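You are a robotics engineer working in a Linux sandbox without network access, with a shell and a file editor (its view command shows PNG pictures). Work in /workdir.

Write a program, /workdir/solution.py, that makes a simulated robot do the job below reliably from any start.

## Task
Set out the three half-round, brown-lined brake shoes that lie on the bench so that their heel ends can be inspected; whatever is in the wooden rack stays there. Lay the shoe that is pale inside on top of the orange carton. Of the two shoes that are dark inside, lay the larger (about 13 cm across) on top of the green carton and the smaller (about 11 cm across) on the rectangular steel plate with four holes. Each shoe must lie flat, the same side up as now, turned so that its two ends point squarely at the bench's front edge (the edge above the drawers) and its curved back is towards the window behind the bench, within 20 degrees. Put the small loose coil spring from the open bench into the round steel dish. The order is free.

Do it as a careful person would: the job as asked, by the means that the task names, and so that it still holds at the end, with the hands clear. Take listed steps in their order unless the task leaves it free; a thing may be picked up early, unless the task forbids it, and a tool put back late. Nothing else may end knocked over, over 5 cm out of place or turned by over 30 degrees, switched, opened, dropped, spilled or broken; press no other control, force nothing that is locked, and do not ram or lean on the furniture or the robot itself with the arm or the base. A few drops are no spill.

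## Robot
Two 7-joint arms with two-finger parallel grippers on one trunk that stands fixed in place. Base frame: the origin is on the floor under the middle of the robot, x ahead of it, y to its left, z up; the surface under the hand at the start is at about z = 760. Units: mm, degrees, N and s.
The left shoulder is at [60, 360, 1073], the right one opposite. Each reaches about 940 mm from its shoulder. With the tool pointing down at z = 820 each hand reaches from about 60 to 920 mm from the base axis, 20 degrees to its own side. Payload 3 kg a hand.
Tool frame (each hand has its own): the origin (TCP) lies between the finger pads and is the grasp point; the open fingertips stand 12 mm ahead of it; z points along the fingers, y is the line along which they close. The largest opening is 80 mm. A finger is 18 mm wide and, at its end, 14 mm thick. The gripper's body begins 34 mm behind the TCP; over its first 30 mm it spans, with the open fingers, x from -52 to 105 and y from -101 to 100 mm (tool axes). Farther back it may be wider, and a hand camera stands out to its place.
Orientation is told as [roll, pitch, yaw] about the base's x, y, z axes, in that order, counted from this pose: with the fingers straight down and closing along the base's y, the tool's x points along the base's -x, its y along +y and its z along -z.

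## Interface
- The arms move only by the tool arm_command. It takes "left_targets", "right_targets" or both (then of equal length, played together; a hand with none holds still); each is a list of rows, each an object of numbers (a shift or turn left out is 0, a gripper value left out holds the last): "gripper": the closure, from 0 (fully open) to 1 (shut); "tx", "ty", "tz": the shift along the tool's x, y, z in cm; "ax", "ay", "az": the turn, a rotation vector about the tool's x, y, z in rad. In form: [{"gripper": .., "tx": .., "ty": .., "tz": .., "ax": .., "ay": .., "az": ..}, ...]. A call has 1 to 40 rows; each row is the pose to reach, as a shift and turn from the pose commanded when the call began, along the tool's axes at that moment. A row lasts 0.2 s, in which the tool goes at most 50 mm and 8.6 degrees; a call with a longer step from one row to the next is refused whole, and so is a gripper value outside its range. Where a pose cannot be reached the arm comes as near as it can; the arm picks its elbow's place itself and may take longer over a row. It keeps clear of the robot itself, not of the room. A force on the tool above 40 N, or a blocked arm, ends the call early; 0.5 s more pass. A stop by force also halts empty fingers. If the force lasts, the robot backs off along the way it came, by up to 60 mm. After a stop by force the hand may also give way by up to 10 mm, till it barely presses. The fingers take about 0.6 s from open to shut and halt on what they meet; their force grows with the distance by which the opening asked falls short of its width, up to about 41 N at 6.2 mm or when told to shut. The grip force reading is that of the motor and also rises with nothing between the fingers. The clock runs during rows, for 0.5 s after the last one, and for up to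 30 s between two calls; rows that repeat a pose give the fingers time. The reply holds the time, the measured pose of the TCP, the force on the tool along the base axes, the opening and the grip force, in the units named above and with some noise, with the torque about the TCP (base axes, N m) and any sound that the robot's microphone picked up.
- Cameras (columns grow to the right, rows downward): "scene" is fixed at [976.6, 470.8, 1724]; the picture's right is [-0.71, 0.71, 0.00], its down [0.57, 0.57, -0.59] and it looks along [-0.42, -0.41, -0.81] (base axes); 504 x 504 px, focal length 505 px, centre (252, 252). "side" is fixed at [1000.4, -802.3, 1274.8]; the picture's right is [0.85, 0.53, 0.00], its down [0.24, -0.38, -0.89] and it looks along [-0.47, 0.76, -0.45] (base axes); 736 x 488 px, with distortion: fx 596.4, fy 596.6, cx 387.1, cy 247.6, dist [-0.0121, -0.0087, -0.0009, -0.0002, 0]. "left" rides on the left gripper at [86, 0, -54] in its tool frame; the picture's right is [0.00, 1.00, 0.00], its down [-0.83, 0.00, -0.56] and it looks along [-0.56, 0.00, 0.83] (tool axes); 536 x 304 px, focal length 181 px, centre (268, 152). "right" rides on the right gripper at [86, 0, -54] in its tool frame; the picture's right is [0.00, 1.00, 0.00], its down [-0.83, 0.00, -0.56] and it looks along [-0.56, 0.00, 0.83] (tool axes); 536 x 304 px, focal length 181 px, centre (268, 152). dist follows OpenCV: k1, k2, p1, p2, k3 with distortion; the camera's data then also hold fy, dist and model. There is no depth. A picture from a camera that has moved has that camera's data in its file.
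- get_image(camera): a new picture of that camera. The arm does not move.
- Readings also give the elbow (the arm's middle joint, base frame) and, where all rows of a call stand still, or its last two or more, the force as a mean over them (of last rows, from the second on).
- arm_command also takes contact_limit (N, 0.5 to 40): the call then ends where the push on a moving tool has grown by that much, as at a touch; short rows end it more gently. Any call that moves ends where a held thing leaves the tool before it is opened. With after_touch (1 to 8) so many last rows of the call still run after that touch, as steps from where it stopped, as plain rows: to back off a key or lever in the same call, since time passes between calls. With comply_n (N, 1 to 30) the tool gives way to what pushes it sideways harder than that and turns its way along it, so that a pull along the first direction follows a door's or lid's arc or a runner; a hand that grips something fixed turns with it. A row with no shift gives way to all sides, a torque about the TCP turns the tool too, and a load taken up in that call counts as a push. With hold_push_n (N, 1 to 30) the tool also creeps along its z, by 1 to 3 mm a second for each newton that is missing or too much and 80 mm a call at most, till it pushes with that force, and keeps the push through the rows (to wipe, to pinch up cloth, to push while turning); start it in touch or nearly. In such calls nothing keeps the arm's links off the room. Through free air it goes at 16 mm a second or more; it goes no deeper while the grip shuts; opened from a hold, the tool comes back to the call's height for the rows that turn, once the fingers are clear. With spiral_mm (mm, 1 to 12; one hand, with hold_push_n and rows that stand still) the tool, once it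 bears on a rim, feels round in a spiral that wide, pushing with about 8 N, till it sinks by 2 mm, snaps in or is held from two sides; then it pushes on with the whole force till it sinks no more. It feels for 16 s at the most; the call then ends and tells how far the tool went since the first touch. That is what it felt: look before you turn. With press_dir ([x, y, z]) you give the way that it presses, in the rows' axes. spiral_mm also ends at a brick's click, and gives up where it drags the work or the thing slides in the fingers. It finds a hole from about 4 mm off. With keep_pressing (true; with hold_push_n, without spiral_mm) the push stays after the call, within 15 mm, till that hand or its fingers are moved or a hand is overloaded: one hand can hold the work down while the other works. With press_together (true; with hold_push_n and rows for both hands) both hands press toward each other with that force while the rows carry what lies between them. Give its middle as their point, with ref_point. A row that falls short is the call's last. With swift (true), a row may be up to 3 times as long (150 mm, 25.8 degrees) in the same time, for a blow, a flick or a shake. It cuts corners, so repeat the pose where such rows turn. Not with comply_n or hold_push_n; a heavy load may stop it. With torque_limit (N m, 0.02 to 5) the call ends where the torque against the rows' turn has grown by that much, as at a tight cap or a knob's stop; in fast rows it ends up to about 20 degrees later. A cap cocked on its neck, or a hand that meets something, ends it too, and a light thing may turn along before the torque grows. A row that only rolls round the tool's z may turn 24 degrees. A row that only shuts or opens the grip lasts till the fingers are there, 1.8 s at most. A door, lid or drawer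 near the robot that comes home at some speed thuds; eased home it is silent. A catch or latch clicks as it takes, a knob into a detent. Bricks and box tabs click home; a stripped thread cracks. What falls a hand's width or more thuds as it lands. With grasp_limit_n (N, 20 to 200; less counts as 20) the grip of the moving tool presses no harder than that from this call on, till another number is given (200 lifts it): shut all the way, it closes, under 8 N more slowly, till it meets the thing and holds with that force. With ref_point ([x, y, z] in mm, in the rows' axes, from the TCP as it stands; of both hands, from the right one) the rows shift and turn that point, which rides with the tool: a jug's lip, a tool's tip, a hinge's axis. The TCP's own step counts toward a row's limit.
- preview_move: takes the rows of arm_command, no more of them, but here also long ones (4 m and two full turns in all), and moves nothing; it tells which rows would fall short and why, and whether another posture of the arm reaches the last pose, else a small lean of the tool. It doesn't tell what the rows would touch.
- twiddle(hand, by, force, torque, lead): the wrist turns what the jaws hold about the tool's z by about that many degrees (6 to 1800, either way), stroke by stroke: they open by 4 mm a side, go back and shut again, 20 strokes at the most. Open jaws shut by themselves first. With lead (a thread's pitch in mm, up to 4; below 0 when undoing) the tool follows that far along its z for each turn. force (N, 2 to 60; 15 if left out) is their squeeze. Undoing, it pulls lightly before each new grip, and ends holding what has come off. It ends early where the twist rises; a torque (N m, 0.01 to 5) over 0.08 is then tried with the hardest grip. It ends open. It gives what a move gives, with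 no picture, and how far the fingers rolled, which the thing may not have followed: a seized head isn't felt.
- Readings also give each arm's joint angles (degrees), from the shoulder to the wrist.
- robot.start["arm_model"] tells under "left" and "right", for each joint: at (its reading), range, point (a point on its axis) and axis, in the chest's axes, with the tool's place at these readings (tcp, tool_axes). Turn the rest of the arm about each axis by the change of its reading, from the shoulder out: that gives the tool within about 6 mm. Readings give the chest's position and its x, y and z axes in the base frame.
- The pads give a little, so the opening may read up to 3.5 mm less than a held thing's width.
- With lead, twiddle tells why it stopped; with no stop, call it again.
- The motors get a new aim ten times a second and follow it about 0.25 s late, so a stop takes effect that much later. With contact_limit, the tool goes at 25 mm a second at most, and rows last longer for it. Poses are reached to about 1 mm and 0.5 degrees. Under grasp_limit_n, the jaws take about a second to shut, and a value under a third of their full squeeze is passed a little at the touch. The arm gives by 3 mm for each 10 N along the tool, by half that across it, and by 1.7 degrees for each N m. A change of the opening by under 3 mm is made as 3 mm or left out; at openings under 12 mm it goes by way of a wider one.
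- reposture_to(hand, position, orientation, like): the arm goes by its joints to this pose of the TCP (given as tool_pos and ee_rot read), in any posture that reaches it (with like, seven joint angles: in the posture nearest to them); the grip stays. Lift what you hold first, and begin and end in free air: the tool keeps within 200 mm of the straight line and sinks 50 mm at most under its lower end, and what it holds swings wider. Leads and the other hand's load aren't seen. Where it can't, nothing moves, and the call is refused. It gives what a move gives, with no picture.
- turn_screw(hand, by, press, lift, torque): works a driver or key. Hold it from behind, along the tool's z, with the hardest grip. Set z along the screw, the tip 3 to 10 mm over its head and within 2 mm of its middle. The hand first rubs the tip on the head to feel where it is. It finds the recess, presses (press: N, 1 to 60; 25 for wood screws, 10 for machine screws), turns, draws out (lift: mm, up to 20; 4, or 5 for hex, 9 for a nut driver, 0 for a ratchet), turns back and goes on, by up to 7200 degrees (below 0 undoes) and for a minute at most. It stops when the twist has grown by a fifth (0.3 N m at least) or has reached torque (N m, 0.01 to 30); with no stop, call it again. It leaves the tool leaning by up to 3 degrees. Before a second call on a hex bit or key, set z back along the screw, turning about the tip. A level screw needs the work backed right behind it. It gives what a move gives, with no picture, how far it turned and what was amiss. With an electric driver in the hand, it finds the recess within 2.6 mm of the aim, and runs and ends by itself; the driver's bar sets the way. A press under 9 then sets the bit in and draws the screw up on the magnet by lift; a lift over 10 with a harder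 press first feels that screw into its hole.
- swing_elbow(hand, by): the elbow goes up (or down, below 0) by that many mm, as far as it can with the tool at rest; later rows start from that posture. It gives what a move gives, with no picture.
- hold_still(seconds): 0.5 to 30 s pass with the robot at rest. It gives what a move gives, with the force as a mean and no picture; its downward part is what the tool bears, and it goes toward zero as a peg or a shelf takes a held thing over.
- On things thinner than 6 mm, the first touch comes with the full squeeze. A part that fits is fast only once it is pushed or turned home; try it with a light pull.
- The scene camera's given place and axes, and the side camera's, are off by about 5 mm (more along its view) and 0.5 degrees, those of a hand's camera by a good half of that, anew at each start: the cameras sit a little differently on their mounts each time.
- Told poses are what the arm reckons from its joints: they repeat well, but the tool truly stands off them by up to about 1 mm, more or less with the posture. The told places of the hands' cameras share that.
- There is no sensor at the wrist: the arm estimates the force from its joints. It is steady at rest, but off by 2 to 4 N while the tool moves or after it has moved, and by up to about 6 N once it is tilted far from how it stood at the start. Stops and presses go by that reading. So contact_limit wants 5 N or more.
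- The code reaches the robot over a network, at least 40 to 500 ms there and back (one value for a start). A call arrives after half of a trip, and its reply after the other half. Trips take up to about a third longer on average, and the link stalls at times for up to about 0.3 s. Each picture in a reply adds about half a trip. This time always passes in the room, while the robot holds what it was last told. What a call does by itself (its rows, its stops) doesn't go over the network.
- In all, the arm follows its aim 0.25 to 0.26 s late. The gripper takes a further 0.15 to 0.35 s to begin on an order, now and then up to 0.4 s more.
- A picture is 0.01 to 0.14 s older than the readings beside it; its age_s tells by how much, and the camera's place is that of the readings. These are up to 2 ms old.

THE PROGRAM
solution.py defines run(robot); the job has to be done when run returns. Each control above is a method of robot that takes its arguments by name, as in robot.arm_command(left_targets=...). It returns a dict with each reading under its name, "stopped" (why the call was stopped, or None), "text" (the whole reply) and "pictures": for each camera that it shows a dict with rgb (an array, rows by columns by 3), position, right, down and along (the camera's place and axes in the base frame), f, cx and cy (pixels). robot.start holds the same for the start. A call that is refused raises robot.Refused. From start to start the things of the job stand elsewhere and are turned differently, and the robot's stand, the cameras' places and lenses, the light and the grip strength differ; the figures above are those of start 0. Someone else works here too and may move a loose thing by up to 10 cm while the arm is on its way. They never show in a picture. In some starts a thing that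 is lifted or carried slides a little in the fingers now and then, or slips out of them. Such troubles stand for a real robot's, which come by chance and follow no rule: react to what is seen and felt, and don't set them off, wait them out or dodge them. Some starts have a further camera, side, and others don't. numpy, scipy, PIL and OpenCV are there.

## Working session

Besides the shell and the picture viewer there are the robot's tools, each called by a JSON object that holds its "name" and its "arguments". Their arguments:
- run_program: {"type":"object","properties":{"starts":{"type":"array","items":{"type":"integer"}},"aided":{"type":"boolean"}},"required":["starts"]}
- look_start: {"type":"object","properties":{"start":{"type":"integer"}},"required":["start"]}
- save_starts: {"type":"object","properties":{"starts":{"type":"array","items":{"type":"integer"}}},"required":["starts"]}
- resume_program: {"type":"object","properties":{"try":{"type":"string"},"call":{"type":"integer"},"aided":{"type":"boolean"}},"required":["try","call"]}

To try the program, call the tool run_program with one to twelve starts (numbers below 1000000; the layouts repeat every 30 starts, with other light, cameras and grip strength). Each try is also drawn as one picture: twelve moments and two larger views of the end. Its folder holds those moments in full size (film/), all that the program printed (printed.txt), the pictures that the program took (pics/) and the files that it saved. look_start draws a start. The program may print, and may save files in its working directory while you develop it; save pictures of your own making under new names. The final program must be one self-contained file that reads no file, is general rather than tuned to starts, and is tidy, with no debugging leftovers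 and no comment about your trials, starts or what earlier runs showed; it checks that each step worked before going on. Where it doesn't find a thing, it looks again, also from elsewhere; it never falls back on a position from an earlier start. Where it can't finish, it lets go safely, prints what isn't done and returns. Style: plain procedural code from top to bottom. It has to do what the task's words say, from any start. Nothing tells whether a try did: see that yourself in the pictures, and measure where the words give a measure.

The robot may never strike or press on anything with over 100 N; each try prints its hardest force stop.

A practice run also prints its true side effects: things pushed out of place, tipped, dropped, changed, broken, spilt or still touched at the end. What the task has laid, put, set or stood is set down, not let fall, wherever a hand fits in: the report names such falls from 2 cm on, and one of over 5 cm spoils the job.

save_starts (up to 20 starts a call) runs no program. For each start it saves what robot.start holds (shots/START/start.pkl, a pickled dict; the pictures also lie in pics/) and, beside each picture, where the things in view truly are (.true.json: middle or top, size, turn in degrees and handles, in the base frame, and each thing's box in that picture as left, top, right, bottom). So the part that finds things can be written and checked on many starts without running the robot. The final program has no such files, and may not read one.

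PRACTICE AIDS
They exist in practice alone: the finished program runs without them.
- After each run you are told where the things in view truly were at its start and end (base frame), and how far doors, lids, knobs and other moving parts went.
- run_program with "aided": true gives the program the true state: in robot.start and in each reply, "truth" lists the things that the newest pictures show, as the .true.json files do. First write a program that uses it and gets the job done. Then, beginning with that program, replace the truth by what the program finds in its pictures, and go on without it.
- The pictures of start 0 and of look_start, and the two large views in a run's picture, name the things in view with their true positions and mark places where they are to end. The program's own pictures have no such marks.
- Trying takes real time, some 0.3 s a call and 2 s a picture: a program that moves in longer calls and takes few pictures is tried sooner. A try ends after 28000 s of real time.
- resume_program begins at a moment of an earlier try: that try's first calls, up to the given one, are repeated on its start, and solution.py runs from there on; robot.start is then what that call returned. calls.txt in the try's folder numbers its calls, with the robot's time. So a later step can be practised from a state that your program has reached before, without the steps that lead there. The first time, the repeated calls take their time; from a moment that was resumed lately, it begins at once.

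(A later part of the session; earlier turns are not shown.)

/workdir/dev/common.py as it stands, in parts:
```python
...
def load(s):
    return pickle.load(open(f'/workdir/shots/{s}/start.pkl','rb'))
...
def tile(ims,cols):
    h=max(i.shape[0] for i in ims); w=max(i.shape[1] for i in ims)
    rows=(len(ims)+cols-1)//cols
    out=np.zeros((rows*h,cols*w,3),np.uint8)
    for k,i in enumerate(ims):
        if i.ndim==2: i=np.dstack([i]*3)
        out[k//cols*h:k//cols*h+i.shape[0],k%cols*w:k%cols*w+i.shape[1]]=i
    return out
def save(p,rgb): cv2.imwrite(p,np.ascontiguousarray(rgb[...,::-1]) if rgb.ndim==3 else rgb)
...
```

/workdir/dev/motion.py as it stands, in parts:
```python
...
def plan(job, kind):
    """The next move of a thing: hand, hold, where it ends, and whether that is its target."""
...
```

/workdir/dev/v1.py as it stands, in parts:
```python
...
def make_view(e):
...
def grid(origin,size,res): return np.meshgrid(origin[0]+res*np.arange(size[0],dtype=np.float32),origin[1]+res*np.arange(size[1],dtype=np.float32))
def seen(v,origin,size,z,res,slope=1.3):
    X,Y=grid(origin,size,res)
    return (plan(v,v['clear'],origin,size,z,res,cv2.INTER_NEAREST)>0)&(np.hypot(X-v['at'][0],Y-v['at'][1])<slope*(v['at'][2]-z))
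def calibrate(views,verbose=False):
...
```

```bash
cd /workdir; cat dev/aided.py; cat dev/v1.py; cat dev/common.py; cat dev/t2.py
```

```text
import pickle, traceback
NAMES={'large aluminium brake shoe':'pale shoe','oily iron brake shoe':'large dark shoe','small iron brake shoe':'small dark shoe','clutch spring':'spring','brake shoes carton':'orange carton','piston kit carton':'green carton','sump plate':'plate','steel parts dish':'dish'}
LOG=open('log.txt','w')
def log(*a): print(*[np.round(x,1) if isinstance(x,(np.ndarray,float)) else x for x in a],file=LOG,flush=True)
def true_place(t):
    k=NAMES[t['name']]; c=np.array(t['centre'][:2]); yaw=t['yaw']
    if 'shoe' in k: yaw+=90; c=c-polar(RADIUS[k]*0.56,yaw)
    return np.array([*c,t['foot_top_z'][0],wrap(yaw)])
def note(job,tr,tag):
    for t in tr or []:
        job.truth[t['name']]=t
        if t['name'] in NAMES:
            k=NAMES[t['name']]; p=true_place(t)
            if k in job.places and k!=job.held and (np.linalg.norm((p-job.places[k])[:3])>2.5 or abs(wrap(p[3]-job.places[k][3]))>3): log('  CHANGED',tag,k,job.places[k],'->',p,'tilt',t['tilt'],'t',job.reply['time_s'])
            job.places[k]=p
def snap(job,hand,tag,kind=None):
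    r=job.robot.get_image(camera=hand)
    job.shots.append(dict(tag=tag,kind=kind,hand=hand,pic=r['pictures'][hand],truth=r.get('truth'),tool=tool_pose(job,hand),gap=job.reply[hand+'_finger_gap']))
    note(job,r['truth'],tag)
def st(job,hand,tag,goal,why):
    e=pose_now(job,hand)-unwind(job,hand,goal)
    log(' ',tag,'t',job.reply['time_s'],'err',e,'gap',job.reply[hand+'_finger_gap'],job.reply[hand+'_gripper_force'],'F',job.reply[hand+'_ft_force'],'q',np.round(job.reply[hand+'_joint angles']).astype(int),why or '')
    note(job,job.reply.get('truth'),tag)
def inhand(job,hand,kind,tag):
    t=[t for t in job.truth.values() if NAMES.get(t['name'])==kind][0]
    log('  inhand',tag,to_thing(pose_now(job,hand),job.places[kind]),'tilt',t['tilt'],t['foot_top_z'])
def move_thing(job,kind):
    for attempt in range(6):
        cost,hand,hold,end,final=plan(job,kind)
        log('PLAN',kind,float(cost),hand,hold,end,final)
        other='left' if hand=='right' else 'right'
        if np.linalg.norm(pose_now(job,other)[:3]-park_pose(other)[:3])>20: travel(job,other,park_pose(other))
        p0=job.places[kind].copy(); pick=unwind(job,hand,to_base(hold,p0))
        mid=np.array([*(p0[:2]+polar(RADIUS[kind]*0.56*('shoe' in kind),p0[3])),p0[2]+20])
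        g=look_pose(mid,pick[3],pick[4],175); st(job,hand,'look',g,travel(job,hand,g,opening=80)); snap(job,hand,'look',kind)
        g=raised(pick,42); st(job,hand,'hover',g,travel(job,hand,g,opening=OPENING)); snap(job,hand,'hover',kind)
        if np.linalg.norm(job.places[kind]-p0)>3: continue
        st(job,hand,'down',pick,send(job,hand,line(pose_now(job,hand),pick,5),contact_limit=8)); snap(job,hand,'down',kind)
        if np.linalg.norm(job.places[kind]-p0)>4:
            send(job,hand,line(pose_now(job,hand),g,20)); continue
        st(job,hand,'shut',pick,send(job,hand,[pick],opening=0)); snap(job,hand,'shut',kind); inhand(job,hand,kind,'shut')
        job.held=kind
        g=raised(pick,25); why=send(job,hand,line(pose_now(job,hand),g,12)); st(job,hand,'lift',g,why); snap(job,hand,'lift',kind); inhand(job,hand,kind,'lift')
        t0=job.places[TARGET[kind]].copy()
        for k in range(3):
            if why or job.reply[hand+'_finger_gap']<8: break
            put=unwind(job,hand,to_base(hold,end))
            g=raised(put,60); why=travel(job,hand,g,load=(kind,hold)); st(job,hand,'carry',g,why); snap(job,hand,'carry',kind); inhand(job,hand,kind,'carry')
            if why: break
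            g=raised(put,25); why=send(job,hand,line(pose_now(job,hand),g,18)); st(job,hand,'over',g,why); snap(job,hand,'over',kind); inhand(job,hand,kind,'over')
            if not final or np.linalg.norm(job.places[TARGET[kind]]-t0)<3: break
            end=end+np.r_[(job.places[TARGET[kind]]-t0)[:2],0,0]; t0=job.places[TARGET[kind]].copy()
        if why or job.reply[hand+'_finger_gap']<8:
            log('LOST',job.reply['text'][:300].replace('\n',' | ')); job.held=None
            g=raised(pose_now(job,hand),60); send(job,hand,line(pose_now(job,hand),g,30),opening=80); snap(job,hand,'lost',kind)
            t=[t for t in job.truth.values() if NAMES.get(t['name'])==kind][0]; log('  lies',t)
            if t['tilt']>20: return
            continue
        now=pose_now(job,hand)
        why=send(job,hand,line(now,raised(put,5),5)+line(raised(put,5),raised(put,-5),1.5),contact_limit=6); st(job,hand,'set',put,why); inhand(job,hand,kind,'set')
        job.held=None
        now=pose_now(job,hand); send(job,hand,[now],opening=OPENING)
        g=raised(now,45); st(job,hand,'up',g,send(job,hand,line(now,g,15))); snap(job,hand,'up',kind)
        mid=np.array([*(end[:2]+polar(RADIUS[kind]*0.56*('shoe' in kind),end[3])),end[2]+20])
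        g=look_pose(mid,put[3],put[4],175); st(job,hand,'check',g,travel(job,hand,g,opening=80)); snap(job,hand,'check',kind)
        log('  result',job.places[kind]-end)
        if final: return
def run(robot):
    job=SimpleNamespace(robot=robot,reply=robot.start,model=robot.start['arm_model'],chest=np.array(robot.start['chest position']),yaw={'left':0.,'right':0.},heading=0.,places={},truth={},shots=[],held=None)
    try:
        note(job,robot.start['truth'],'start')
        job.clutter=np.zeros(MAP_SIZE[::-1],np.float32)
        travel(job,'left',park_pose('left'))
        for hand in ('right','left'):
            for p in survey_poses(hand):
                p=np.array(p,float); why=send(job,hand,line(pose_now(job,hand),p,42))
                if why or np.linalg.norm(pose_now(job,hand)-p)>4: st(job,hand,'survey',p,why)
                snap(job,hand,'survey')
            travel(job,hand,park_pose(hand))
        o=np.array(job.truth['thrust plate']['centre'][:2])-[700,-190]
        X,Y=np.meshgrid(*[MAP_ORIGIN[k]+MAP_STEP*np.arange(MAP_SIZE[k])-o[k] for k in (0,1)])
        job.bare=(X>400)&(Y>-650)&(X<950)&(Y<550)
        job.clutter[np.hypot((X-900)/38,(Y+545)/62)<1]=285
        for n,t in job.truth.items():
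            if n not in NAMES and 'size' in t and 'spray' not in n:
                u=turn(np.dstack([X+o[0]-t['centre'][0],Y+o[1]-t['centre'][1]]),-t['yaw'])/t['size'][:2]*2
                m=np.linalg.norm(u,axis=2)<1 if abs(t['size'][0]-t['size'][1])<4 else abs(u).max(2)<1
                job.clutter[m]=np.maximum(job.clutter[m],t['foot_top_z'][1]-760)
        job.clutter[np.hypot(X-736,Y-497)<70]=30
        for kind in TARGET: move_thing(job,kind)
        for hand in SIDE: travel(job,hand,park_pose(hand))
    except Exception: log(traceback.format_exc()); print('CRASH')
    finally: pickle.dump(job.shots,open('shots.pkl','wb'))
import numpy as np, cv2, itertools
from scipy.optimize import least_squares
from scipy.spatial.transform import Rotation
BENCH=760.
def make_view(e):
    p=e['pic']; rgb=p['rgb'].astype(np.float32)
    v=dict(hand=e['hand'],told=(np.array(p['position'],float),np.column_stack([p['right'],p['down'],p['along']])),f=p['f'],c=np.array([p['cx'],p['cy']])-0.5,rgb=rgb)
    v['at'],v['axes']=v['told']
    v['log']=np.log(rgb+12)
    m=np.ones(rgb.shape[:2],np.uint8); m[288:]=0
    for s in (1,-1):
        cv2.fillPoly(m,[np.array([(268+s*x,y) for x,y in [(58,188),(118,188),(215,304),(95,304),(58,255)]],np.int32)],0)
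    m[:2]=0;m[:,:2]=0;m[:,-2:]=0
    v['clear']=m
    return v
def corrected(told,mount):
    at,axes=told
    return at+axes@mount[:3], axes@Rotation.from_rotvec(np.radians(mount[3:])).as_matrix()
def pixel(v,P):
    d=(P-v['at'])@v['axes']
    return v['c']+v['f']*d[...,:2]/np.maximum(d[...,2:],1)
def homography(v,origin,z,res):
    K=np.array([[v['f'],0,v['c'][0]],[0,v['f'],v['c'][1]],[0,0,1]])
    return K@v['axes'].T@np.column_stack([[res,0,0],[0,res,0],np.array([*origin,z])-v['at']])
def plan(v,img,origin,size,z,res,flag=cv2.INTER_LINEAR):
    return cv2.warpPerspective(img,homography(v,origin,z,res),size,flags=flag|cv2.WARP_INVERSE_MAP)
def blur(a,s): return cv2.GaussianBlur(a,(0,0),s)
def grid(origin,size,res): return np.meshgrid(origin[0]+res*np.arange(size[0],dtype=np.float32),origin[1]+res*np.arange(size[1],dtype=np.float32))
def seen(v,origin,size,z,res,slope=1.3):
    X,Y=grid(origin,size,res)
    return (plan(v,v['clear'],origin,size,z,res,cv2.INTER_NEAREST)>0)&(np.hypot(X-v['at'][0],Y-v['at'][1])<slope*(v['at'][2]-z))
def calibrate(views,verbose=False):
    origin,size,res=(280,-680),(380,680),2.
    flat=[];ok=[]
    for v in views:
        g=plan(v,v['log'].mean(2),origin,size,BENCH,res)
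        d=blur(g,0.8)-blur(g,4); d/=np.sqrt(blur(d*d,6)+1e-5)
        flat.append(d); ok.append(cv2.erode(seen(v,origin,size,BENCH,res,1.1).astype(np.uint8),np.ones((31,31)))>0)
    pairs=[]
    for i,j in itertools.combinations(range(len(views)),2):
        a=[];b=[]
        for r,c in np.argwhere((ok[i]&ok[j])[20:-20:20,20:-20:20])*20+20:
            s=cv2.matchTemplate(flat[j][r-18:r+19,c-18:c+19],flat[i][r-12:r+13,c-12:c+13],cv2.TM_CCOEFF_NORMED)
            y,x=np.unravel_index(s.argmax(),s.shape)
            if s[y,x]>0.6 and 0<y<12 and 0<x<12:
                dx=(s[y,x+1]-s[y,x-1])/(4*s[y,x]-2*s[y,x+1]-2*s[y,x-1]+1e-6); dy=(s[y+1,x]-s[y-1,x])/(4*s[y,x]-2*s[y+1,x]-2*s[y-1,x]+1e-6)
                a.append((c,r)); b.append((c+x-6+dx,r+y-6+dy))
        if len(a)>2:
            rays=[(np.column_stack([np.array(q)*res+origin,np.full(len(q),BENCH)])-views[k]['at'])@views[k]['axes'] for k,q in ((i,a),(j,b))]
            pairs.append((i,j,*rays))
    def resid(x):
        m={'left':x[:6],'right':x[6:]}; cams=[corrected(v['told'],m[v['hand']]) for v in views]
        def hit(k,rays):
            at,ax=cams[k]; d=rays@ax.T; return at[:2]+d[:,:2]*((BENCH-at[2])/d[:,2:])
        return np.concatenate([(hit(i,a)-hit(j,b)).ravel() for i,j,a,b in pairs]+[x/np.tile([3,3,3,.3,.3,.3],2)])
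    x=np.zeros(12)
    for sc in (3,1): x=least_squares(resid,x,loss='cauchy',f_scale=sc).x
    if verbose: print(sum(len(p[2]) for p in pairs),x.round(2),np.percentile(abs(resid(x*0)),[50,80]).round(2),np.percentile(abs(resid(x)),[50,80]).round(2))
    m={'left':x[:6],'right':x[6:]}
    for v in views: v['at'],v['axes']=corrected(v['told'],m[v['hand']])
    return m
import pickle, json, glob, os, numpy as np, cv2
def load(s):
    return pickle.load(open(f'/workdir/shots/{s}/start.pkl','rb'))
def truth(s):
    T={}
    for f in sorted(glob.glob(f'/workdir/shots/{s}/pics/*.true.json')):
        for t in json.load(open(f))['things']:
            T[t['name']]=t
    return T
def tile(ims,cols):
    h=max(i.shape[0] for i in ims); w=max(i.shape[1] for i in ims)
    rows=(len(ims)+cols-1)//cols
    out=np.zeros((rows*h,cols*w,3),np.uint8)
    for k,i in enumerate(ims):
        if i.ndim==2: i=np.dstack([i]*3)
        out[k//cols*h:k//cols*h+i.shape[0],k%cols*w:k%cols*w+i.shape[1]]=i
    return out
def save(p,rgb): cv2.imwrite(p,np.ascontiguousarray(rgb[...,::-1]) if rgb.ndim==3 else rgb)
def label(im,t):
    im=np.ascontiguousarray(im).copy(); cv2.putText(im,str(t),(4,16),0,0.55,(0,0,0),3); cv2.putText(im,str(t),(4,16),0,0.55,(255,255,0),1); return im
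def project(p,P):
    d=np.asarray(P,float)-p['position']; z=d@p['along']
    return np.stack([p['cx']+p['f']*(d@p['right'])/z, p['cy']+p.get('fy',p['f'])*(d@p['down'])/z],-1)
def rect(p,c,z,half,res,yaw=0,off=-0.5):
    g=np.arange(-half,half+1e-6,res); u,v=np.meshgrid(g,g,indexing='xy'); a=np.radians(yaw)
    X=c[0]+u*np.cos(a)+v*np.sin(a); Y=c[1]+u*np.sin(a)-v*np.cos(a)
    q=(project(p,np.dstack([X,Y,X*0+z]))+off).astype(np.float32)
    return cv2.remap(p['rgb'],q[...,0],q[...,1],cv2.INTER_CUBIC)
from common import *; from v1 import *; import time
from scipy import ndimage
o,sz,res=(280,-700),(370,700),2.
def relief(V):
    levels=np.r_[0:50:4,50:110:5,110:240:10]
    score=[]
    for h in levels:
        z=BENCH+h; S=0;Q=0;N=0
        for v in V:
            ok=seen(v,o,sz,z,res,1.4+h/100).astype(np.float32)
            g=plan(v,v['soft'],o,sz,z,res)
            w=blur(ok,3)+1e-3
            d=(g-blur(g*ok,3)/w)*ok; d/=np.sqrt(blur(d*d,3)/w+3e-5)
            S=S+d;Q=Q+d*d;N=N+ok
        pairs=blur(N*(N-1),2.5)
        score.append(blur(S*S-Q,2.5)/(pairs+2))
    score=np.array(score)
    return levels,score
ims=[]
for s in (0,1,5,16):
    V=[make_view(e) for e in pickle.load(open(f'../runs/003_start{s}/shots.pkl','rb'))]
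    calibrate(V)
    for v in V: v['soft']=blur(v['log'].mean(2),0.7)
    t=time.time(); L,sc=relief(V); print(time.time()-t)
    H=L[sc.argmax(0)]; c=cv2.applyColorMap(np.clip(np.sqrt(H/240)*255,0,255).astype(np.uint8),cv2.COLORMAP_TURBO)[...,::-1]
    ims+=[(c*np.clip(sc.max(0)*3,0,1)[...,None]).astype(np.uint8)[::-1]]
    ims+=[(np.clip(sc[0],0,1)*255).astype(np.uint8)[::-1]]
save('a.png',tile(ims[::2]+ims[1::2],4))
```

```bash
cd /workdir; cut -c1-230 runs/005_start2/log.txt | grep -v inhand | tail -32; echo ======; grep -n -B3 -A3 -i "force" runs/005_start6/log.txt | cut -c1-330 | head -30
```

```text
  carry t 164.4 err [-0.2  1.   1.8 -0.2  0.4] gap 22.4 35.5 F [-2.0, -1.5, -0.1] q [-41  16  41 126 -16  43 -97] 
  over t 166.3 err [ 0.1  0.8 -0.1  0.2 -0.2] gap 22.4 35.9 F [-0.3, 1.2, 0.2] q [-39  21  38 126 -20  39 -95] 
  set t 170.3 err [ 0.3 -0.4 -0.9  0.2 -0. ] gap 22.4 36.2 F [-0.9, -0.7, 3.3] q [-37  24  36 126 -24  37 -93] stopped in row 11 (right hand): the force on the tool changed by as much as was asked; the commanded pose now lies on t
  up t 173.6 err [-0.3 -0.2 -1.7  0.  -0. ] gap 44.4 0.1 F [-0.3, -1.0, 0.4] q [-40  19  39 126 -18  41 -97] 
  check t 175.6 err [-0.6 -0.3 -0.4 -0.3  0. ] gap 80.0 0.1 F [-0.2, -0.5, -1.2] q [ -44    8   42  127   -7   47 -105] 
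  result [ 0.  -1.6  0.   1. ]
PLAN pale shoe 1.7 right [48.5  0.  14.5 90.   0. ] [ 352. -322.  830.    0.] True
  look t 181.8 err [-1.4  0.5 -0.   0.  -0.1] gap 80.0 0.1 F [-1.2, -0.8, -0.3] q [ 16  25  37 122 -23  40  98] 
  hover t 184.3 err [ 0.7 -0.6  0.   0.1  0.1] gap 44.0 0.1 F [1.0, -0.1, 0.3] q [ 18  31  33 124 -31  33 102] 
  down t 187.4 err [ 0.4  0.2 -0.1  0.1  0.1] gap 44.0 0.2 F [-1.1, -1.1, 1.0] q [ 22  37  28 122 -35  29 105] 
  shut t 189.6 err [-0.4 -0.5  0.4  0.1 -0.1] gap 22.0 36.2 F [0.5, -1.3, 0.7] q [ 22  36  28 122 -35  29 106] 
  lift t 191.6 err [-0.5  0.4 -0.5  0.1  0. ] gap 22.0 36.2 F [0.2, -1.7, -2.7] q [ 21  33  30 124 -32  31 104] 
  carry t 196.9 err [-1.8  0.  -0.8 -0.5 -0. ] gap 22.0 35.9 F [1.1, 0.4, -0.4] q [-15 -18  25 166  15  31 -94] 
  over t 198.8 err [-0.4  0.   0.7  0.  -0. ] gap 22.0 36.1 F [-0.8, -0.9, 1.2] q [-17 -11  27 167  12  23 -92] 
  set t 202.6 err [ 0.7  0.1 -0.2  0.1 -0.2] gap 22.0 35.2 F [0.3, 0.6, 2.7] q [-19  -4  28 166   7  18 -88] stopped in row 12 (right hand): the force on the tool changed by as much as was asked; the commanded pose now lies on the
  up t 205.6 err [-0.5 -0.2  0.4  0.   0. ] gap 44.0 0.0 F [1.0, -1.0, -2.5] q [-16 -15  25 166  14  28 -93] 
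  check t 207.7 err [ 0.5  0.2 -0.   0.2 -0.1] gap 80.0 0.0 F [0.6, -0.7, 0.8] q [-12 -30  22 166  16  43 -94] 
  result [-1.  0.  0.  0.]
PLAN small dark shoe 1.0 left [ 30.7 -22.3  15.6  54.   -8. ] [763.8 148.  768.    0. ] True
  look t 218.3 err [-0.3  0.2  0.3 -0.1 -0.2] gap 80.0 0.0 F [-1.3, -0.8, -0.6] q [ -30   -2   45  152    9   37 -159] 
  hover t 220.4 err [-0.3  0.1 -0.4 -0.1  0.2] gap 44.0 0.0 F [-0.4, -0.8, -0.8] q [ -30   12   38  152  -11   26 -148] 
  down t 223.6 err [ 0.6  0.1  0.1  0.  -0.2] gap 44.0 0.0 F [-1.8, 1.1, 0.6] q [ -24   21   30  150  -21   21 -141] 
  shut t 225.7 err [ 0.2 -0.3  0.1 -0.1  0.3] gap 22.0 36.0 F [-0.6, 0.9, 0.1] q [ -23   20   29  150  -22   20 -141] 
  lift t 227.6 err [-0.7  0.5  0.1 -0.1 -0. ] gap 22.0 36.5 F [-0.3, -0.9, -2.8] q [ -28   16   35  151  -15   24 -145] 
  carry t 235.5 err [ 1.7  1.2 -2.3  0.3 -0.2] gap 19.6 36.4 F [-0.8, 0.6, -1.3] q [ 31  58 -18  66   9  56  70] 
  CHANGED carry spring [601. 170. 764.   0.] -> [619. 146. 764. -21.] tilt 0 t 235.5
  CHANGED carry dish [601. 170. 760.   7.] -> [619. 146. 760. -14.] tilt 0 t 235.5
  over t 237.2 err [-0.9  0.3  2.  -0.2 -0. ] gap 19.6 36.5 F [-2.2, 0.1, 1.4] q [ 31  60 -18  67   9  52  70] 
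  set t 239.3 err [ 0.1 -0.8 20.6 -0.  -0.1] gap 19.2 36.0 F [-0.8, -1.1, 1.7] q [ 30  62 -18  65   9  54  70] stopped in row 4 (left hand): the force on the tool changed by as much as was asked; the commanded pose now lies on the
  up t 242.5 err [ 0.3 -0.1  1.  -0.1  0.3] gap 44.4 0.0 F [0.0, 0.0, -1.2] q [ 31  56 -18  67   9  56  70] 
  check t 244.4 err [-0.6 -0.2 -1.2  0.4 -0.4] gap 80.0 0.0 F [0.5, -0.1, 0.3] q [ 32  50 -19  74   8  56  70] 
  result [-7.7 -6.2  0.   9. ]
======
8-  inhand lift [ -0.2   0.5  22.8 -39.   25.1] tilt 0 [784.0, 818.0]
9-  carry t 114.5 err [-3.393e+02  2.000e+02 -3.260e+01  1.902e+02  1.000e-01] gap 0.0 21.3 F [-0.4, 1.7, 0.0] q [-53  40  47 117 -30  64  24] stopped in row 12 (left hand): the held thing left the tool; the commanded pose is now the measured one
10-  inhand carry [  6.5 -19.8  52.4 -29.8  25.1] tilt 0 [760.0, 794.0]
11:LOST time_s: 114.5 | left_tool_pos: [549.7, 416.0, 812.4] | left_ee_rot: [0.1, 25.1, 10.2] | left_ft_force: [-0.4, 1.7, 0.0] | left_wrist_torque: [-0.19, 0.02, 0.19] | left_finger_gap: 0.0 | left_gripper_force: 21.3 | left_joint angles: [-52.6, 40.1, 47.2, 117.3, -29.8, 64.5, 24.2] | left_elbow: [258.1, 518.8, 1278.8] | r
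12-  lies {'name': 'clutch spring', 'centre': [532.0, 427.0, 777.0], 'size': [21.0, 21.0, 34.0], 'yaw': 40.0, 'tilt': 0, 'foot_top_z': [760.0, 794.0]}
13-PLAN spring 3.0 left [ 0.  0. 22. 20. 25.] [889. 216. 763. 160.] True
14-  look t 120.7 err [-0.  -0.1  0.3  0.   0.2] gap 79.4 0.0 F [-1.3, 1.3, 0.5] q [-64  30  48 122  -6  56  48] 
--
20-  inhand lift [-1.5 -0.1 22.1 21.3 24.8] tilt 0 [785.0, 819.0]
21-  carry t 134.6 err [-273.2  160.8  -27.3  139.3    0. ] gap 0.0 20.8 F [-2.7, 1.2, 0.1] q [-39  46  47 106 -49  73  -8] stopped in row 15 (left hand): the held thing left the tool; the commanded pose is now the measured one
22-  inhand carry [ 11.3 -16.7  61.7  34.3  25. ] tilt 90 [756.0, 783.0]
23:LOST time_s: 134.6 | left_tool_pos: [615.8, 376.8, 817.7] | left_ee_rot: [0.1, 25.0, -40.7] | left_ft_force: [-2.7, 1.2, 0.1] | left_wrist_torque: [-0.15, -0.26, 0.07] | left_finger_gap: 0.0 | left_gripper_force: 20.8 | left_joint angles: [-38.7, 45.7, 46.7, 106.1, -48.7, 73.0, -7.8] | left_elbow: [305.2, 479.0, 1252.8]
24-  lies {'name': 'clutch spring', 'centre': [629.0, 392.0, 770.0], 'size': [21.0, 21.0, 34.0], 'yaw': -75.0, 'tilt': 90, 'foot_top_z': [756.0, 783.0]}
25-PLAN large dark shoe 0.0 right [ 48.5   0.   14.5 -90.    0. ] [ 539. -529.  850.    0.] True
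26-  look t 145.0 err [0.1 0.4 0.4 0.  0.2] gap 80.0 0.0 F [-0.7, -1.1, -1.3] q [ -4  30  48 121 -33  44  66] 
--
32-  inhand lift [ 49.3   1.1  14.6 -89.8   0.2] tilt 0 [785.0, 810.0]
33-  carry t 157.1 err [-9.230e+01  4.707e+02 -9.550e+01  7.260e+01 -2.000e-01] gap 0.0 20.6 F [0.1, 0.0, -0.6] q [ -9  29  41 130 -36  33  77] stopped in row 5 (right hand): the held thing left the tool; the commanded pose is now the measured one
34-  inhand carry [  21.9   -8.4   69.  -106.4   -0.2] tilt 0 [760.0, 785.0]
35:LOST time_s: 157.1 | left_tool_pos: [399.5, 499.8, 1059.7] | left_ee_rot: [-0.3, -0.2, 0.0] | left_ft_force: [-1.4, 1.2, -0.5] | left_wrist_torque: [-0.01, -0.17, 0.16] | left_finger_gap: 79.6 | left_gripper_force: 0.1 | left_joint angles: [-63.0, -39.7, 37.3, 150.2, 25.6, 65.5, -43.8] | left_elbow: [36.0, 201.9, 1358.0
36-  lies {'name': 'oily iron brake shoe', 'centre': [487.0, -47.0, 772.0], 'size': [119.0, 55.0, 25.0], 'yaw': -1.0, 'tilt': 0, 'foot_top_z': [760.0, 785.0]}
37-PLAN large dark shoe 0.0 right [ 48.5   0.   14.5 -90.    0. ] [ 539. -529.  850.    0.] True
38-  look t 162.4 err [ 0.7 -0.4 -0.2  0.   0.1] gap 80.0 0.0 F [-0.2, -1.6, -0.8] q [-16  24  51 130 -30  39  58] 
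--
46-  inhand carry [ 49.5  -0.1  15.8 -89.9  -0.4] tilt 0 [909.0, 935.0]
47-  over t 179.2 err [0.3 0.4 0.6 0.2 0.3] gap 22.0 26.9 F [-0.3, -1.3, -1.0] q [-44  18  26 126 -12  38  80] 
48-  inhand over [ 49.8   0.4  15.1 -89.8   0.3] tilt 0 [875.0, 901.0]
49:  set t 183.3 err [-0.2  0.3  0.1 -0.4 -0. ] gap 22.0 26.7 F [0.5, -3.4, -0.4] q [-44  22  26 126 -16  36  84] stopped in row 12 (right hand): the force on the tool changed by as much as was asked; the commanded pose now lies on the row's line, as far along as the tool got
50-  inhand set [ 49.3   0.3  14.6 -90.4  -0. ] tilt 0 [850.0, 875.0]
51-  up t 186.3 err [ 0.3  0.1 -0.6  0.  -0.3] gap 44.1 0.0 F [1.3, -2.2, -1.7] q [-45  16  27 126 -12  40  81] 
```

```bash
cd /workdir; for s in 1 2 6 7 9; do echo == $s; grep -E "PLAN|LOST|shut t|lift t|carry t|over t" runs/005_start$s/log.txt | sed -E 's/err \[[^]]*\]//; s/q \[[^]]*\]//; s/F \[[^]]*\]//' | cut -c1-140 | grep -v "^LOST" ; done | head -120
```

```text
== 1
PLAN spring 0.9 right [  0.   0.  22. 200.   0.] [629. 162. 763.   0.] True
  hover t 88.9  gap 44.0 0.1   
  shut t 93.0  gap 19.2 21.1   
  lift t 94.5  gap 19.2 21.2   
  carry t 96.5  gap 0.0 14.9   stopped in row 7 (right hand): the held thing left the tool; the commanded pose is now the measured one
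PLAN large dark shoe 0.2 right [ 46.1  15.   14.5 108.    0. ] [ 576. -365.  850.    0.] True
  hover t 105.5  gap 44.0 0.1   
  shut t 109.4  gap 22.9 21.4   
  lift t 110.8  gap 22.9 21.4   
  carry t 113.9  gap 22.3 20.9   
  over t 115.0  gap 22.3 21.0   
PLAN pale shoe 1.3 right [ 39.2  28.5  14.5 126.    0. ] [ 407. -382.  830.    0.] True
  hover t 128.8  gap 44.0 0.1   
  shut t 133.0  gap 22.6 21.0   
  lift t 134.4  gap 22.6 21.4   
  carry t 138.8  gap 22.6 21.7   
  over t 140.1  gap 22.6 21.3   
PLAN small dark shoe 0.9 left [ 30.7 -22.3  15.6  54.   -8. ] [776.8 171.  768.    0. ] True
  hover t 160.0  gap 44.0 0.0   
  shut t 164.0  gap 22.0 21.0   
  lift t 165.3  gap 24.5 0.2   
  carry t 165.9  gap 0.0 16.7   stopped in row 1 (left hand): the held thing left the tool; the commanded pose is now the measured one
PLAN small dark shoe 0.9 left [ 30.7 -22.3  15.6  54.   -8. ] [776.8 171.  768.    0. ] True
  hover t 170.7  gap 44.0 0.0   
  shut t 175.0  gap 22.0 21.1   
  lift t 176.3  gap 22.0 21.3   
  carry t 183.4  gap 22.0 20.9   
  over t 184.5  gap 22.0 21.1   
== 2
PLAN spring 0.7 left [ 0.  0. 22.  0.  0.] [601. 170. 763.   0.] True
  hover t 103.6  gap 44.0 0.1   
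  shut t 108.8  gap 20.4 36.2   
  lift t 110.7  gap 20.4 36.1   
  carry t 114.7  gap 20.4 35.8   
  over t 116.5  gap 20.4 36.1   
PLAN large dark shoe 0.1 right [ 46.1  15.   14.5 108.    0. ] [ 568. -384.  850.    0.] True
  hover t 136.2  gap 44.0 0.1   
  shut t 141.4  gap 22.4 36.2   
  lift t 143.3  gap 22.4 35.9   
  carry t 145.7  gap 0.0 28.2   stopped in row 6 (right hand): the held thing left the tool; the commanded pose is now the measured one
PLAN large dark shoe 0.2 right [ 46.1  15.   14.5 108.    0. ] [ 568. -384.  850.    0.] True
  hover t 153.0  gap 44.0 0.1   
  shut t 158.2  gap 22.4 36.6   
  lift t 160.0  gap 22.4 35.7   
  carry t 164.4  gap 22.4 35.5   
  over t 166.3  gap 22.4 35.9   
PLAN pale shoe 1.7 right [48.5  0.  14.5 90.   0. ] [ 352. -322.  830.    0.] True
  hover t 184.3  gap 44.0 0.1   
  shut t 189.6  gap 22.0 36.2   
  lift t 191.6  gap 22.0 36.2   
  carry t 196.9  gap 22.0 35.9   
  over t 198.8  gap 22.0 36.1   
PLAN small dark shoe 1.0 left [ 30.7 -22.3  15.6  54.   -8. ] [763.8 148.  768.    0. ] True
  hover t 220.4  gap 44.0 0.0   
  shut t 225.7  gap 22.0 36.0   
  lift t 227.6  gap 22.0 36.5   
  carry t 235.5  gap 19.6 36.4   
  over t 237.2  gap 19.6 36.5   
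== 6
PLAN spring 3.3 left [  0.   0.  22. 320.  25.] [889. 216. 763. 220.] True
  hover t 103.6  gap 44.1 0.1   
  shut t 108.7  gap 20.3 27.2   
  lift t 110.7  gap 20.3 27.2   
  carry t 114.5  gap 0.0 21.3   stopped in row 12 (left hand): the held thing left the tool; the commanded pose is now the measured one
PLAN spring 3.0 left [ 0.  0. 22. 20. 25.] [889. 216. 763. 160.] True
  hover t 123.0  gap 44.5 0.0   
  shut t 128.3  gap 19.0 26.5   
  lift t 130.3  gap 19.0 26.7   
  carry t 134.6  gap 0.0 20.8   stopped in row 15 (left hand): the held thing left the tool; the commanded pose is now the measured one
PLAN large dark shoe 0.0 right [ 48.5   0.   14.5 -90.    0. ] [ 539. -529.  850.    0.] True
  hover t 147.3  gap 44.1 0.1   
  shut t 152.8  gap 22.0 27.5   
  lift t 154.7  gap 22.0 27.5   
  carry t 157.1  gap 0.0 20.6   stopped in row 5 (right hand): the held thing left the tool; the commanded pose is now the measured one
PLAN large dark shoe 0.0 right [ 48.5   0.   14.5 -90.    0. ] [ 539. -529.  850.    0.] True
  hover t 164.6  gap 43.9 0.1   
  shut t 169.8  gap 22.0 27.4   
  lift t 171.9  gap 22.0 26.9   
  carry t 177.5  gap 22.0 27.0   
  over t 179.2  gap 22.0 26.9   
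PLAN pale shoe 0.0 right [ 48.5   0.   14.5 -90.    0. ] [ 601. -334.  830.    0.] True
  hover t 198.2  gap 44.1 0.0   
  shut t 203.7  gap 22.0 26.8   
  lift t 205.8  gap 22.0 26.6   
  carry t 212.9  gap 22.0 26.8   
  over t 214.7  gap 22.0 26.8   
PLAN small dark shoe 0.7 left [ 38.    0.   14.5 -90.    0. ] [677.8 134.  768.    0. ] True
  hover t 234.2  gap 43.5 0.1   
  shut t 239.5  gap 20.9 27.0   
  lift t 241.5  gap 20.9 26.6   
  carry t 244.7  gap 0.0 20.7   stopped in row 10 (left hand): the held thing left the tool; the commanded pose is now the measured one
PLAN small dark shoe 0.1 left [ 38.    0.   14.5 -90.    0. ] [677.8 134.  768.    0. ] True
  hover t 251.1  gap 43.9 0.1   
  shut t 256.4  gap 20.9 27.1   
  lift t 258.3  gap 20.9 26.7   
  carry t 261.7  gap 0.0 20.3   stopped in row 10 (left hand): the held thing left the tool; the commanded pose is now the measured one
PLAN small dark shoe 0.0 left [ 38.    0.   14.5 -90.    0. ] [677.8 134.  768.    0. ] True
  hover t 269.5  gap 44.1 0.0   
  shut t 274.7  gap 20.9 26.7   
  lift t 276.7  gap 20.9 26.7   
  carry t 279.6  gap 0.0 20.9   stopped in row 8 (left hand): the held thing left the tool; the commanded pose is now the measured one
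PLAN small dark shoe 0.0 left [ 38.    0.   14.5 -90.    0. ] [677.8 134.  768.    0. ] True
  hover t 287.0  gap 44.1 0.2   
  shut t 292.4  gap 20.9 27.2   
  lift t 294.4  gap 0.0 21.3   stopped in row 3 (left hand): the held thing left the tool; the commanded pose is now the measured one
PLAN small dark shoe 0.0 left [ 38.    0.   14.5 -90.    0. ] [677.8 134.  768.    0. ] True
  hover t 301.4  gap 43.9 0.1   
  shut t 306.7  gap 20.9 27.3   
  lift t 308.9  gap 0.0 21.2   stopped in row 3 (left hand): the held thing left the tool; the commanded pose is now the measured one
PLAN small dark shoe 0.0 left [ 38.    0.   14.5 -90.    0. ] [677.8 134.  768.    0. ] True
  hover t 316.5  gap 43.5 0.1   
  shut t 321.9  gap 20.9 26.7   
  lift t 323.8  gap 20.9 26.9   
  carry t 326.5  gap 0.0 21.5   stopped in row 6 (left hand): the held thing left the tool; the commanded pose is now the measured one
== 7
PLAN spring 1.2 left [  0.   0.  22. 240.  -8.] [779. 335. 763.  20.] True
  hover t 96.0  gap 44.0 0.1   
  shut t 100.9  gap 19.6 33.8   
  lift t 102.4  gap 19.6 33.6   
```

```bash
cd /workdir; cut -c1-230 runs/005_start2/log.txt | tail -20 | grep -E "inhand|CHANGED|PLAN"; ls runs/005_start2 runs/005_start2/film; cat runs/005_start2/calls.txt | tail -22 | cut -c1-150; echo; grep -E "40 N|above|blocked" runs/005_start6/log.txt | cut -c1-300; grep -B12 -E "40 N|above|blocked" runs/005_start6/log.txt | cut -c1-200 | head -30
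```

```text
PLAN small dark shoe 1.0 left [ 30.7 -22.3  15.6  54.   -8. ] [763.8 148.  768.    0. ] True
  inhand shut [  31.   -22.5   15.7 -308.1   -7.7] tilt 0 [760.0, 785.0]
  inhand lift [  31.4  -23.2   15.7 -308.1   -8. ] tilt 0 [785.0, 811.0]
  CHANGED carry spring [601. 170. 764.   0.] -> [619. 146. 764. -21.] tilt 0 t 235.5
  CHANGED carry dish [601. 170. 760.   7.] -> [619. 146. 760. -14.] tilt 0 t 235.5
  inhand carry [ 37.3 -17.3  64.3  39.3  -8.2] tilt 26 [777.0, 846.0]
  inhand over [ 34.4 -20.6  44.6  43.8  -8. ] tilt 7 [766.0, 804.0]
  inhand set [ 34.6 -21.5  36.2  45.   -8.1] tilt 0 [768.0, 793.0]
runs/005_start2:
calls.txt
film
film.png
log.txt
pics
printed.txt
shots.pkl
solution.py

runs/005_start2/film:
00_0s.png
01_15s.png
02_34s.png
03_55s.png
04_74s.png
05_95s.png
06_107s.png
07_129s.png
08_156s.png
09_184s.png
10_219s.png
11_251s.png
138 218.3 s arm_command
139 218.7 s get_image
140 220.4 s arm_command
141 220.7 s get_image
142 223.6 s arm_command
143 224.0 s get_image
144 225.7 s arm_command
145 226.1 s get_image
146 227.6 s arm_command
147 228.0 s get_image
148 235.5 s arm_command
149 235.8 s get_image
150 237.2 s arm_command
151 237.5 s get_image
152 239.3 s arm_command
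153 240.9 s arm_command
154 242.5 s arm_command
155 242.9 s get_image
156 244.4 s arm_command
157 244.8 s get_image
158 249.2 s arm_command
159 250.6 s arm_command
```

```bash
cd /workdir; cat runs/005_start6/printed.txt | head; grep -n "stopped" runs/005_start6/log.txt | grep -v "held thing\|changed by as much" | cut -c1-250; grep -c . runs/005_start6/calls.txt; grep -v "arm_command$\|get_image$" runs/005_start6/calls.txt | cut -c1-200| head -20; tail -12 runs/005_start6/log.txt | cut -c1-200
cat > dev/d.py <<'E'
from common import *; import v1, os
RUNS={0:'004',3:'004',5:'004',1:'005',2:'005',4:'005',6:'005',7:'005',8:'005',9:'005',10:'005',11:'005',16:'003'}
def shots(s): return pickle.load(open(f'/workdir/runs/{RUNS[s]}_start{s}/shots.pkl','rb'))
E
cd dev; python3 -c "
from d import *
for s in (0,6):
    S=shots(s)
    for e in S[:29:2]+S[29:60:3]:
        r=e['pic']['rgb'][:180].reshape(-1,3); print(s,e['tag'],e['hand'],np.median(r,0),np.percentile(r,99,axis=0),r.mean().round(0))
" | head -60
```

```text
227
PLAN small dark shoe 0.0 left [ 38.    0.   14.5 -90.    0. ] [677.8 134.  768.    0. ] True
  look t 313.8 err [ 0.4  0.1 -0.1  0.2 -0.2] gap 79.6 0.2 F [-0.1, 2.3, -1.1] q [-103  -30  118  130   41   42  -43] 
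  hover t 316.5 err [-0.4  0.4  0.2 -0.2  0.1] gap 43.5 0.1 F [-1.3, 2.0, -1.1] q [-113  -37  129  128   49   38  -50] 
  down t 319.7 err [-0.3 -0.7 -0.6 -0.1  0.1] gap 43.5 0.1 F [0.2, 1.7, 0.1] q [-117  -42  135  126   55   35  -54] 
  shut t 321.9 err [0.6 0.4 0.2 0.4 0.2] gap 20.9 26.7 F [0.1, 1.7, 0.1] q [-117  -42  135  126   55   36  -53] 
  inhand shut [ 40.   -0.7  14.7 -89.6   0.2] tilt 0 [760.0, 786.0]
  lift t 323.8 err [-0.3  0.1  0.1 -0.1  0.1] gap 20.9 26.9 F [0.2, 1.7, -2.3] q [-114  -39  131  127   52   37  -52] 
  inhand lift [ 39.8  -0.9  14.6 -90.1   0.1] tilt 0 [785.0, 810.0]
  carry t 326.5 err [-89.2  62.4 -20.7  25.8  -0.2] gap 0.0 21.5 F [-1.1, 2.9, -0.7] q [-120  -40  136  116   43   41  -76] stopped in row 6 (left hand): the held thing left the tool; the commanded po
  inhand carry [  49.8  -41.1   61.8 -107.2   -0.2] tilt 0 [760.0, 785.0]
LOST time_s: 326.5 | left_tool_pos: [626.6, 196.4, 821.8] | left_ee_rot: [0.1, -0.2, -64.2] | left_ft_force: [-1.1, 2.9, -0.7] | left_wrist_torque: [-0.22, -0.03, 0.03] | left_finger_gap: 0.0 | left_g
  lies {'name': 'small iron brake shoe', 'centre': [582.0, 211.0, 772.0], 'size': [100.0, 46.0, 25.0], 'yaw': -47.0, 'tilt': 0, 'foot_top_z': [760.0, 785.0]}
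0 survey right [94. 87. 74.] [180. 127. 116.] 89.0
0 survey right [109. 103.  94.] [174. 151. 144.] 100.0
0 survey right [101.  97.  83.] [179. 142. 121.] 95.0
0 survey right [104.  97.  85.] [196. 186. 176.] 99.0
0 survey right [110. 103.  95.] [185. 159. 149.] 103.0
0 survey right [94. 88. 77.] [147. 116. 109.] 88.0
0 survey left [117. 119. 109.] [166. 168. 155.] 111.0
0 survey left [121. 122. 109.] [222. 202. 198.] 116.0
0 survey left [132. 136. 129.] [190. 195. 189.] 130.0
0 survey left [112. 113. 105.] [184. 179. 160.] 111.0
0 survey left [133. 138. 131.] [220. 220. 214.] 133.0
0 survey left [126. 128. 122.] [236.21 209.   203.  ] 123.0
0 survey left [116. 116. 108.] [200. 193. 178.] 114.0
0 survey left [111. 114. 108.] [180. 188. 184.] 114.0
0 survey left [116. 119. 112.] [175. 183. 178.] 119.0
0 look left [122. 126. 119.] [193. 199. 192.] 121.0
0 hover left [119. 124. 119.] [255. 255. 254.] 125.0
0 lift left [95. 99. 95.] [151. 158. 153.] 97.0
0 up left [123. 128. 122.] [182. 185. 180.] 122.0
0 hover right [98. 93. 85.] [128. 121. 112.] 90.0
0 lift right [103.   97.5  90. ] [137. 124. 115.] 97.0
0 up right [114. 109. 101.] [149. 136. 125.] 105.0
0 hover right [91. 87. 82.] [137. 125. 107.] 87.0
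0 lift right [102.  98.  92.] [149. 136. 117.] 98.0
0 up right [105.  94.  81.] [172. 144. 138.] 93.0
0 hover left [107. 108. 102.] [176. 185. 180.] 114.0
6 survey right [127. 120. 106.] [178. 166. 156.] 121.0
6 survey right [140. 134. 123.] [220. 184. 175.] 127.0
6 survey right [130. 126. 108.] [243. 190. 165.] 125.0
6 survey right [120. 114. 102.] [227. 216. 207.] 117.0
6 survey right [131. 125. 117.] [228. 197. 189.] 124.0
6 survey right [133. 127. 112.] [222. 188. 161.] 128.0
6 survey left [117. 113. 104.] [165. 159. 150.] 107.0
6 survey left [127. 123. 112.] [202. 202. 200.] 123.0
6 survey left [119. 116. 108.] [173.   169.   161.21] 111.0
6 survey left [123. 116. 106.] [219. 208. 196.] 113.0
6 survey left [116. 113. 107.] [190. 170. 163.] 111.0
6 survey left [122. 119. 112.] [238. 200. 194.] 117.0
6 survey left [114. 107.  98.] [240. 235. 222.] 109.0
6 survey left [125. 120. 111.] [233. 176. 169.] 120.0
6 survey left [121. 119. 111.] [178. 175. 169.] 117.0
6 look left [130. 125. 115.] [161. 158. 152.] 116.0
6 shut left [139. 137. 130.] [163. 160. 154.] 132.0
6 lost left [148. 144. 136.] [205. 204. 199.] 145.0
6 down left [139. 137. 130.] [179. 179. 174.] 131.0
6 carry left [99. 95. 87.] [152. 150. 143.] 93.0
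6 hover right [146. 140. 128.] [206. 204. 201.] 139.0
6 lift right [146. 137. 121.] [193. 191. 187.] 130.0
6 look right [171. 163. 146.] [212. 210. 205.] 158.0
6 shut right [152. 145. 129.] [191. 189. 186.] 137.0
6 over right [140. 136. 129.] [210. 200. 183.] 130.0
6 look right [113. 111. 104.] [221. 217. 209.] 101.0
```

```bash
cd /workdir/dev; cat > t4.py <<'E'
from d import *; from v1 import *; import sys
def survey(s):
    f=f'/tmp/V{s}.pkl'
    if os.path.exists(f): return pickle.load(open(f,'rb'))
    S=shots(s); V=[make_view(e) for e in S if e['tag']=='survey']; m=calibrate(V)
    T={}
    for e in S:
        if e['tag']=='survey':
            for t in e['truth']: T[t['name']]=t
    o,sz=(420,-400),(100,200)
    for h in ('left','right'):
        px=np.vstack([plan(v,v['log'],o,sz,760,4.)[seen(v,o,sz,760,4.)] for v in V if v['hand']==h]); g=np.median(px,0)
        for v in V:
            if v['hand']==h: v['log']=v['log']-g
    pickle.dump((V,T,m),open(f,'wb')); return V,T,m
def mosaic(V,key,o,sz,z,res,slope=1.3):
    X,Y=grid(o,sz,res); S=0;W=1e-9
    for v in V:
        ok=seen(v,o,sz,z,res,slope); d2=(X-v['at'][0])**2+(Y-v['at'][1])**2+(v['at'][2]-z)**2
        w=ok*(200**2/d2)**2
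        a=plan(v,key(v),o,sz,z,res)
        S=S+(a*w[...,None] if a.ndim==3 else a*w); W=W+w
    return S/(W[...,None] if S.ndim==3 else W)
def show(L): return np.clip(np.exp(L)*135-12,0,255).astype(np.uint8)[::-1]
if __name__=='__main__':
    ims=[]
    for s in (16,6):
        V,T,m=survey(s); o,sz=(320,-320),(640,840)
        M=mosaic(V,lambda v:v['log'],o,sz,785,1.)
        ims+=[show(M)]
    save('a.png',tile(ims,2))
E
python3 t4.py
```

```text
(no output)
```

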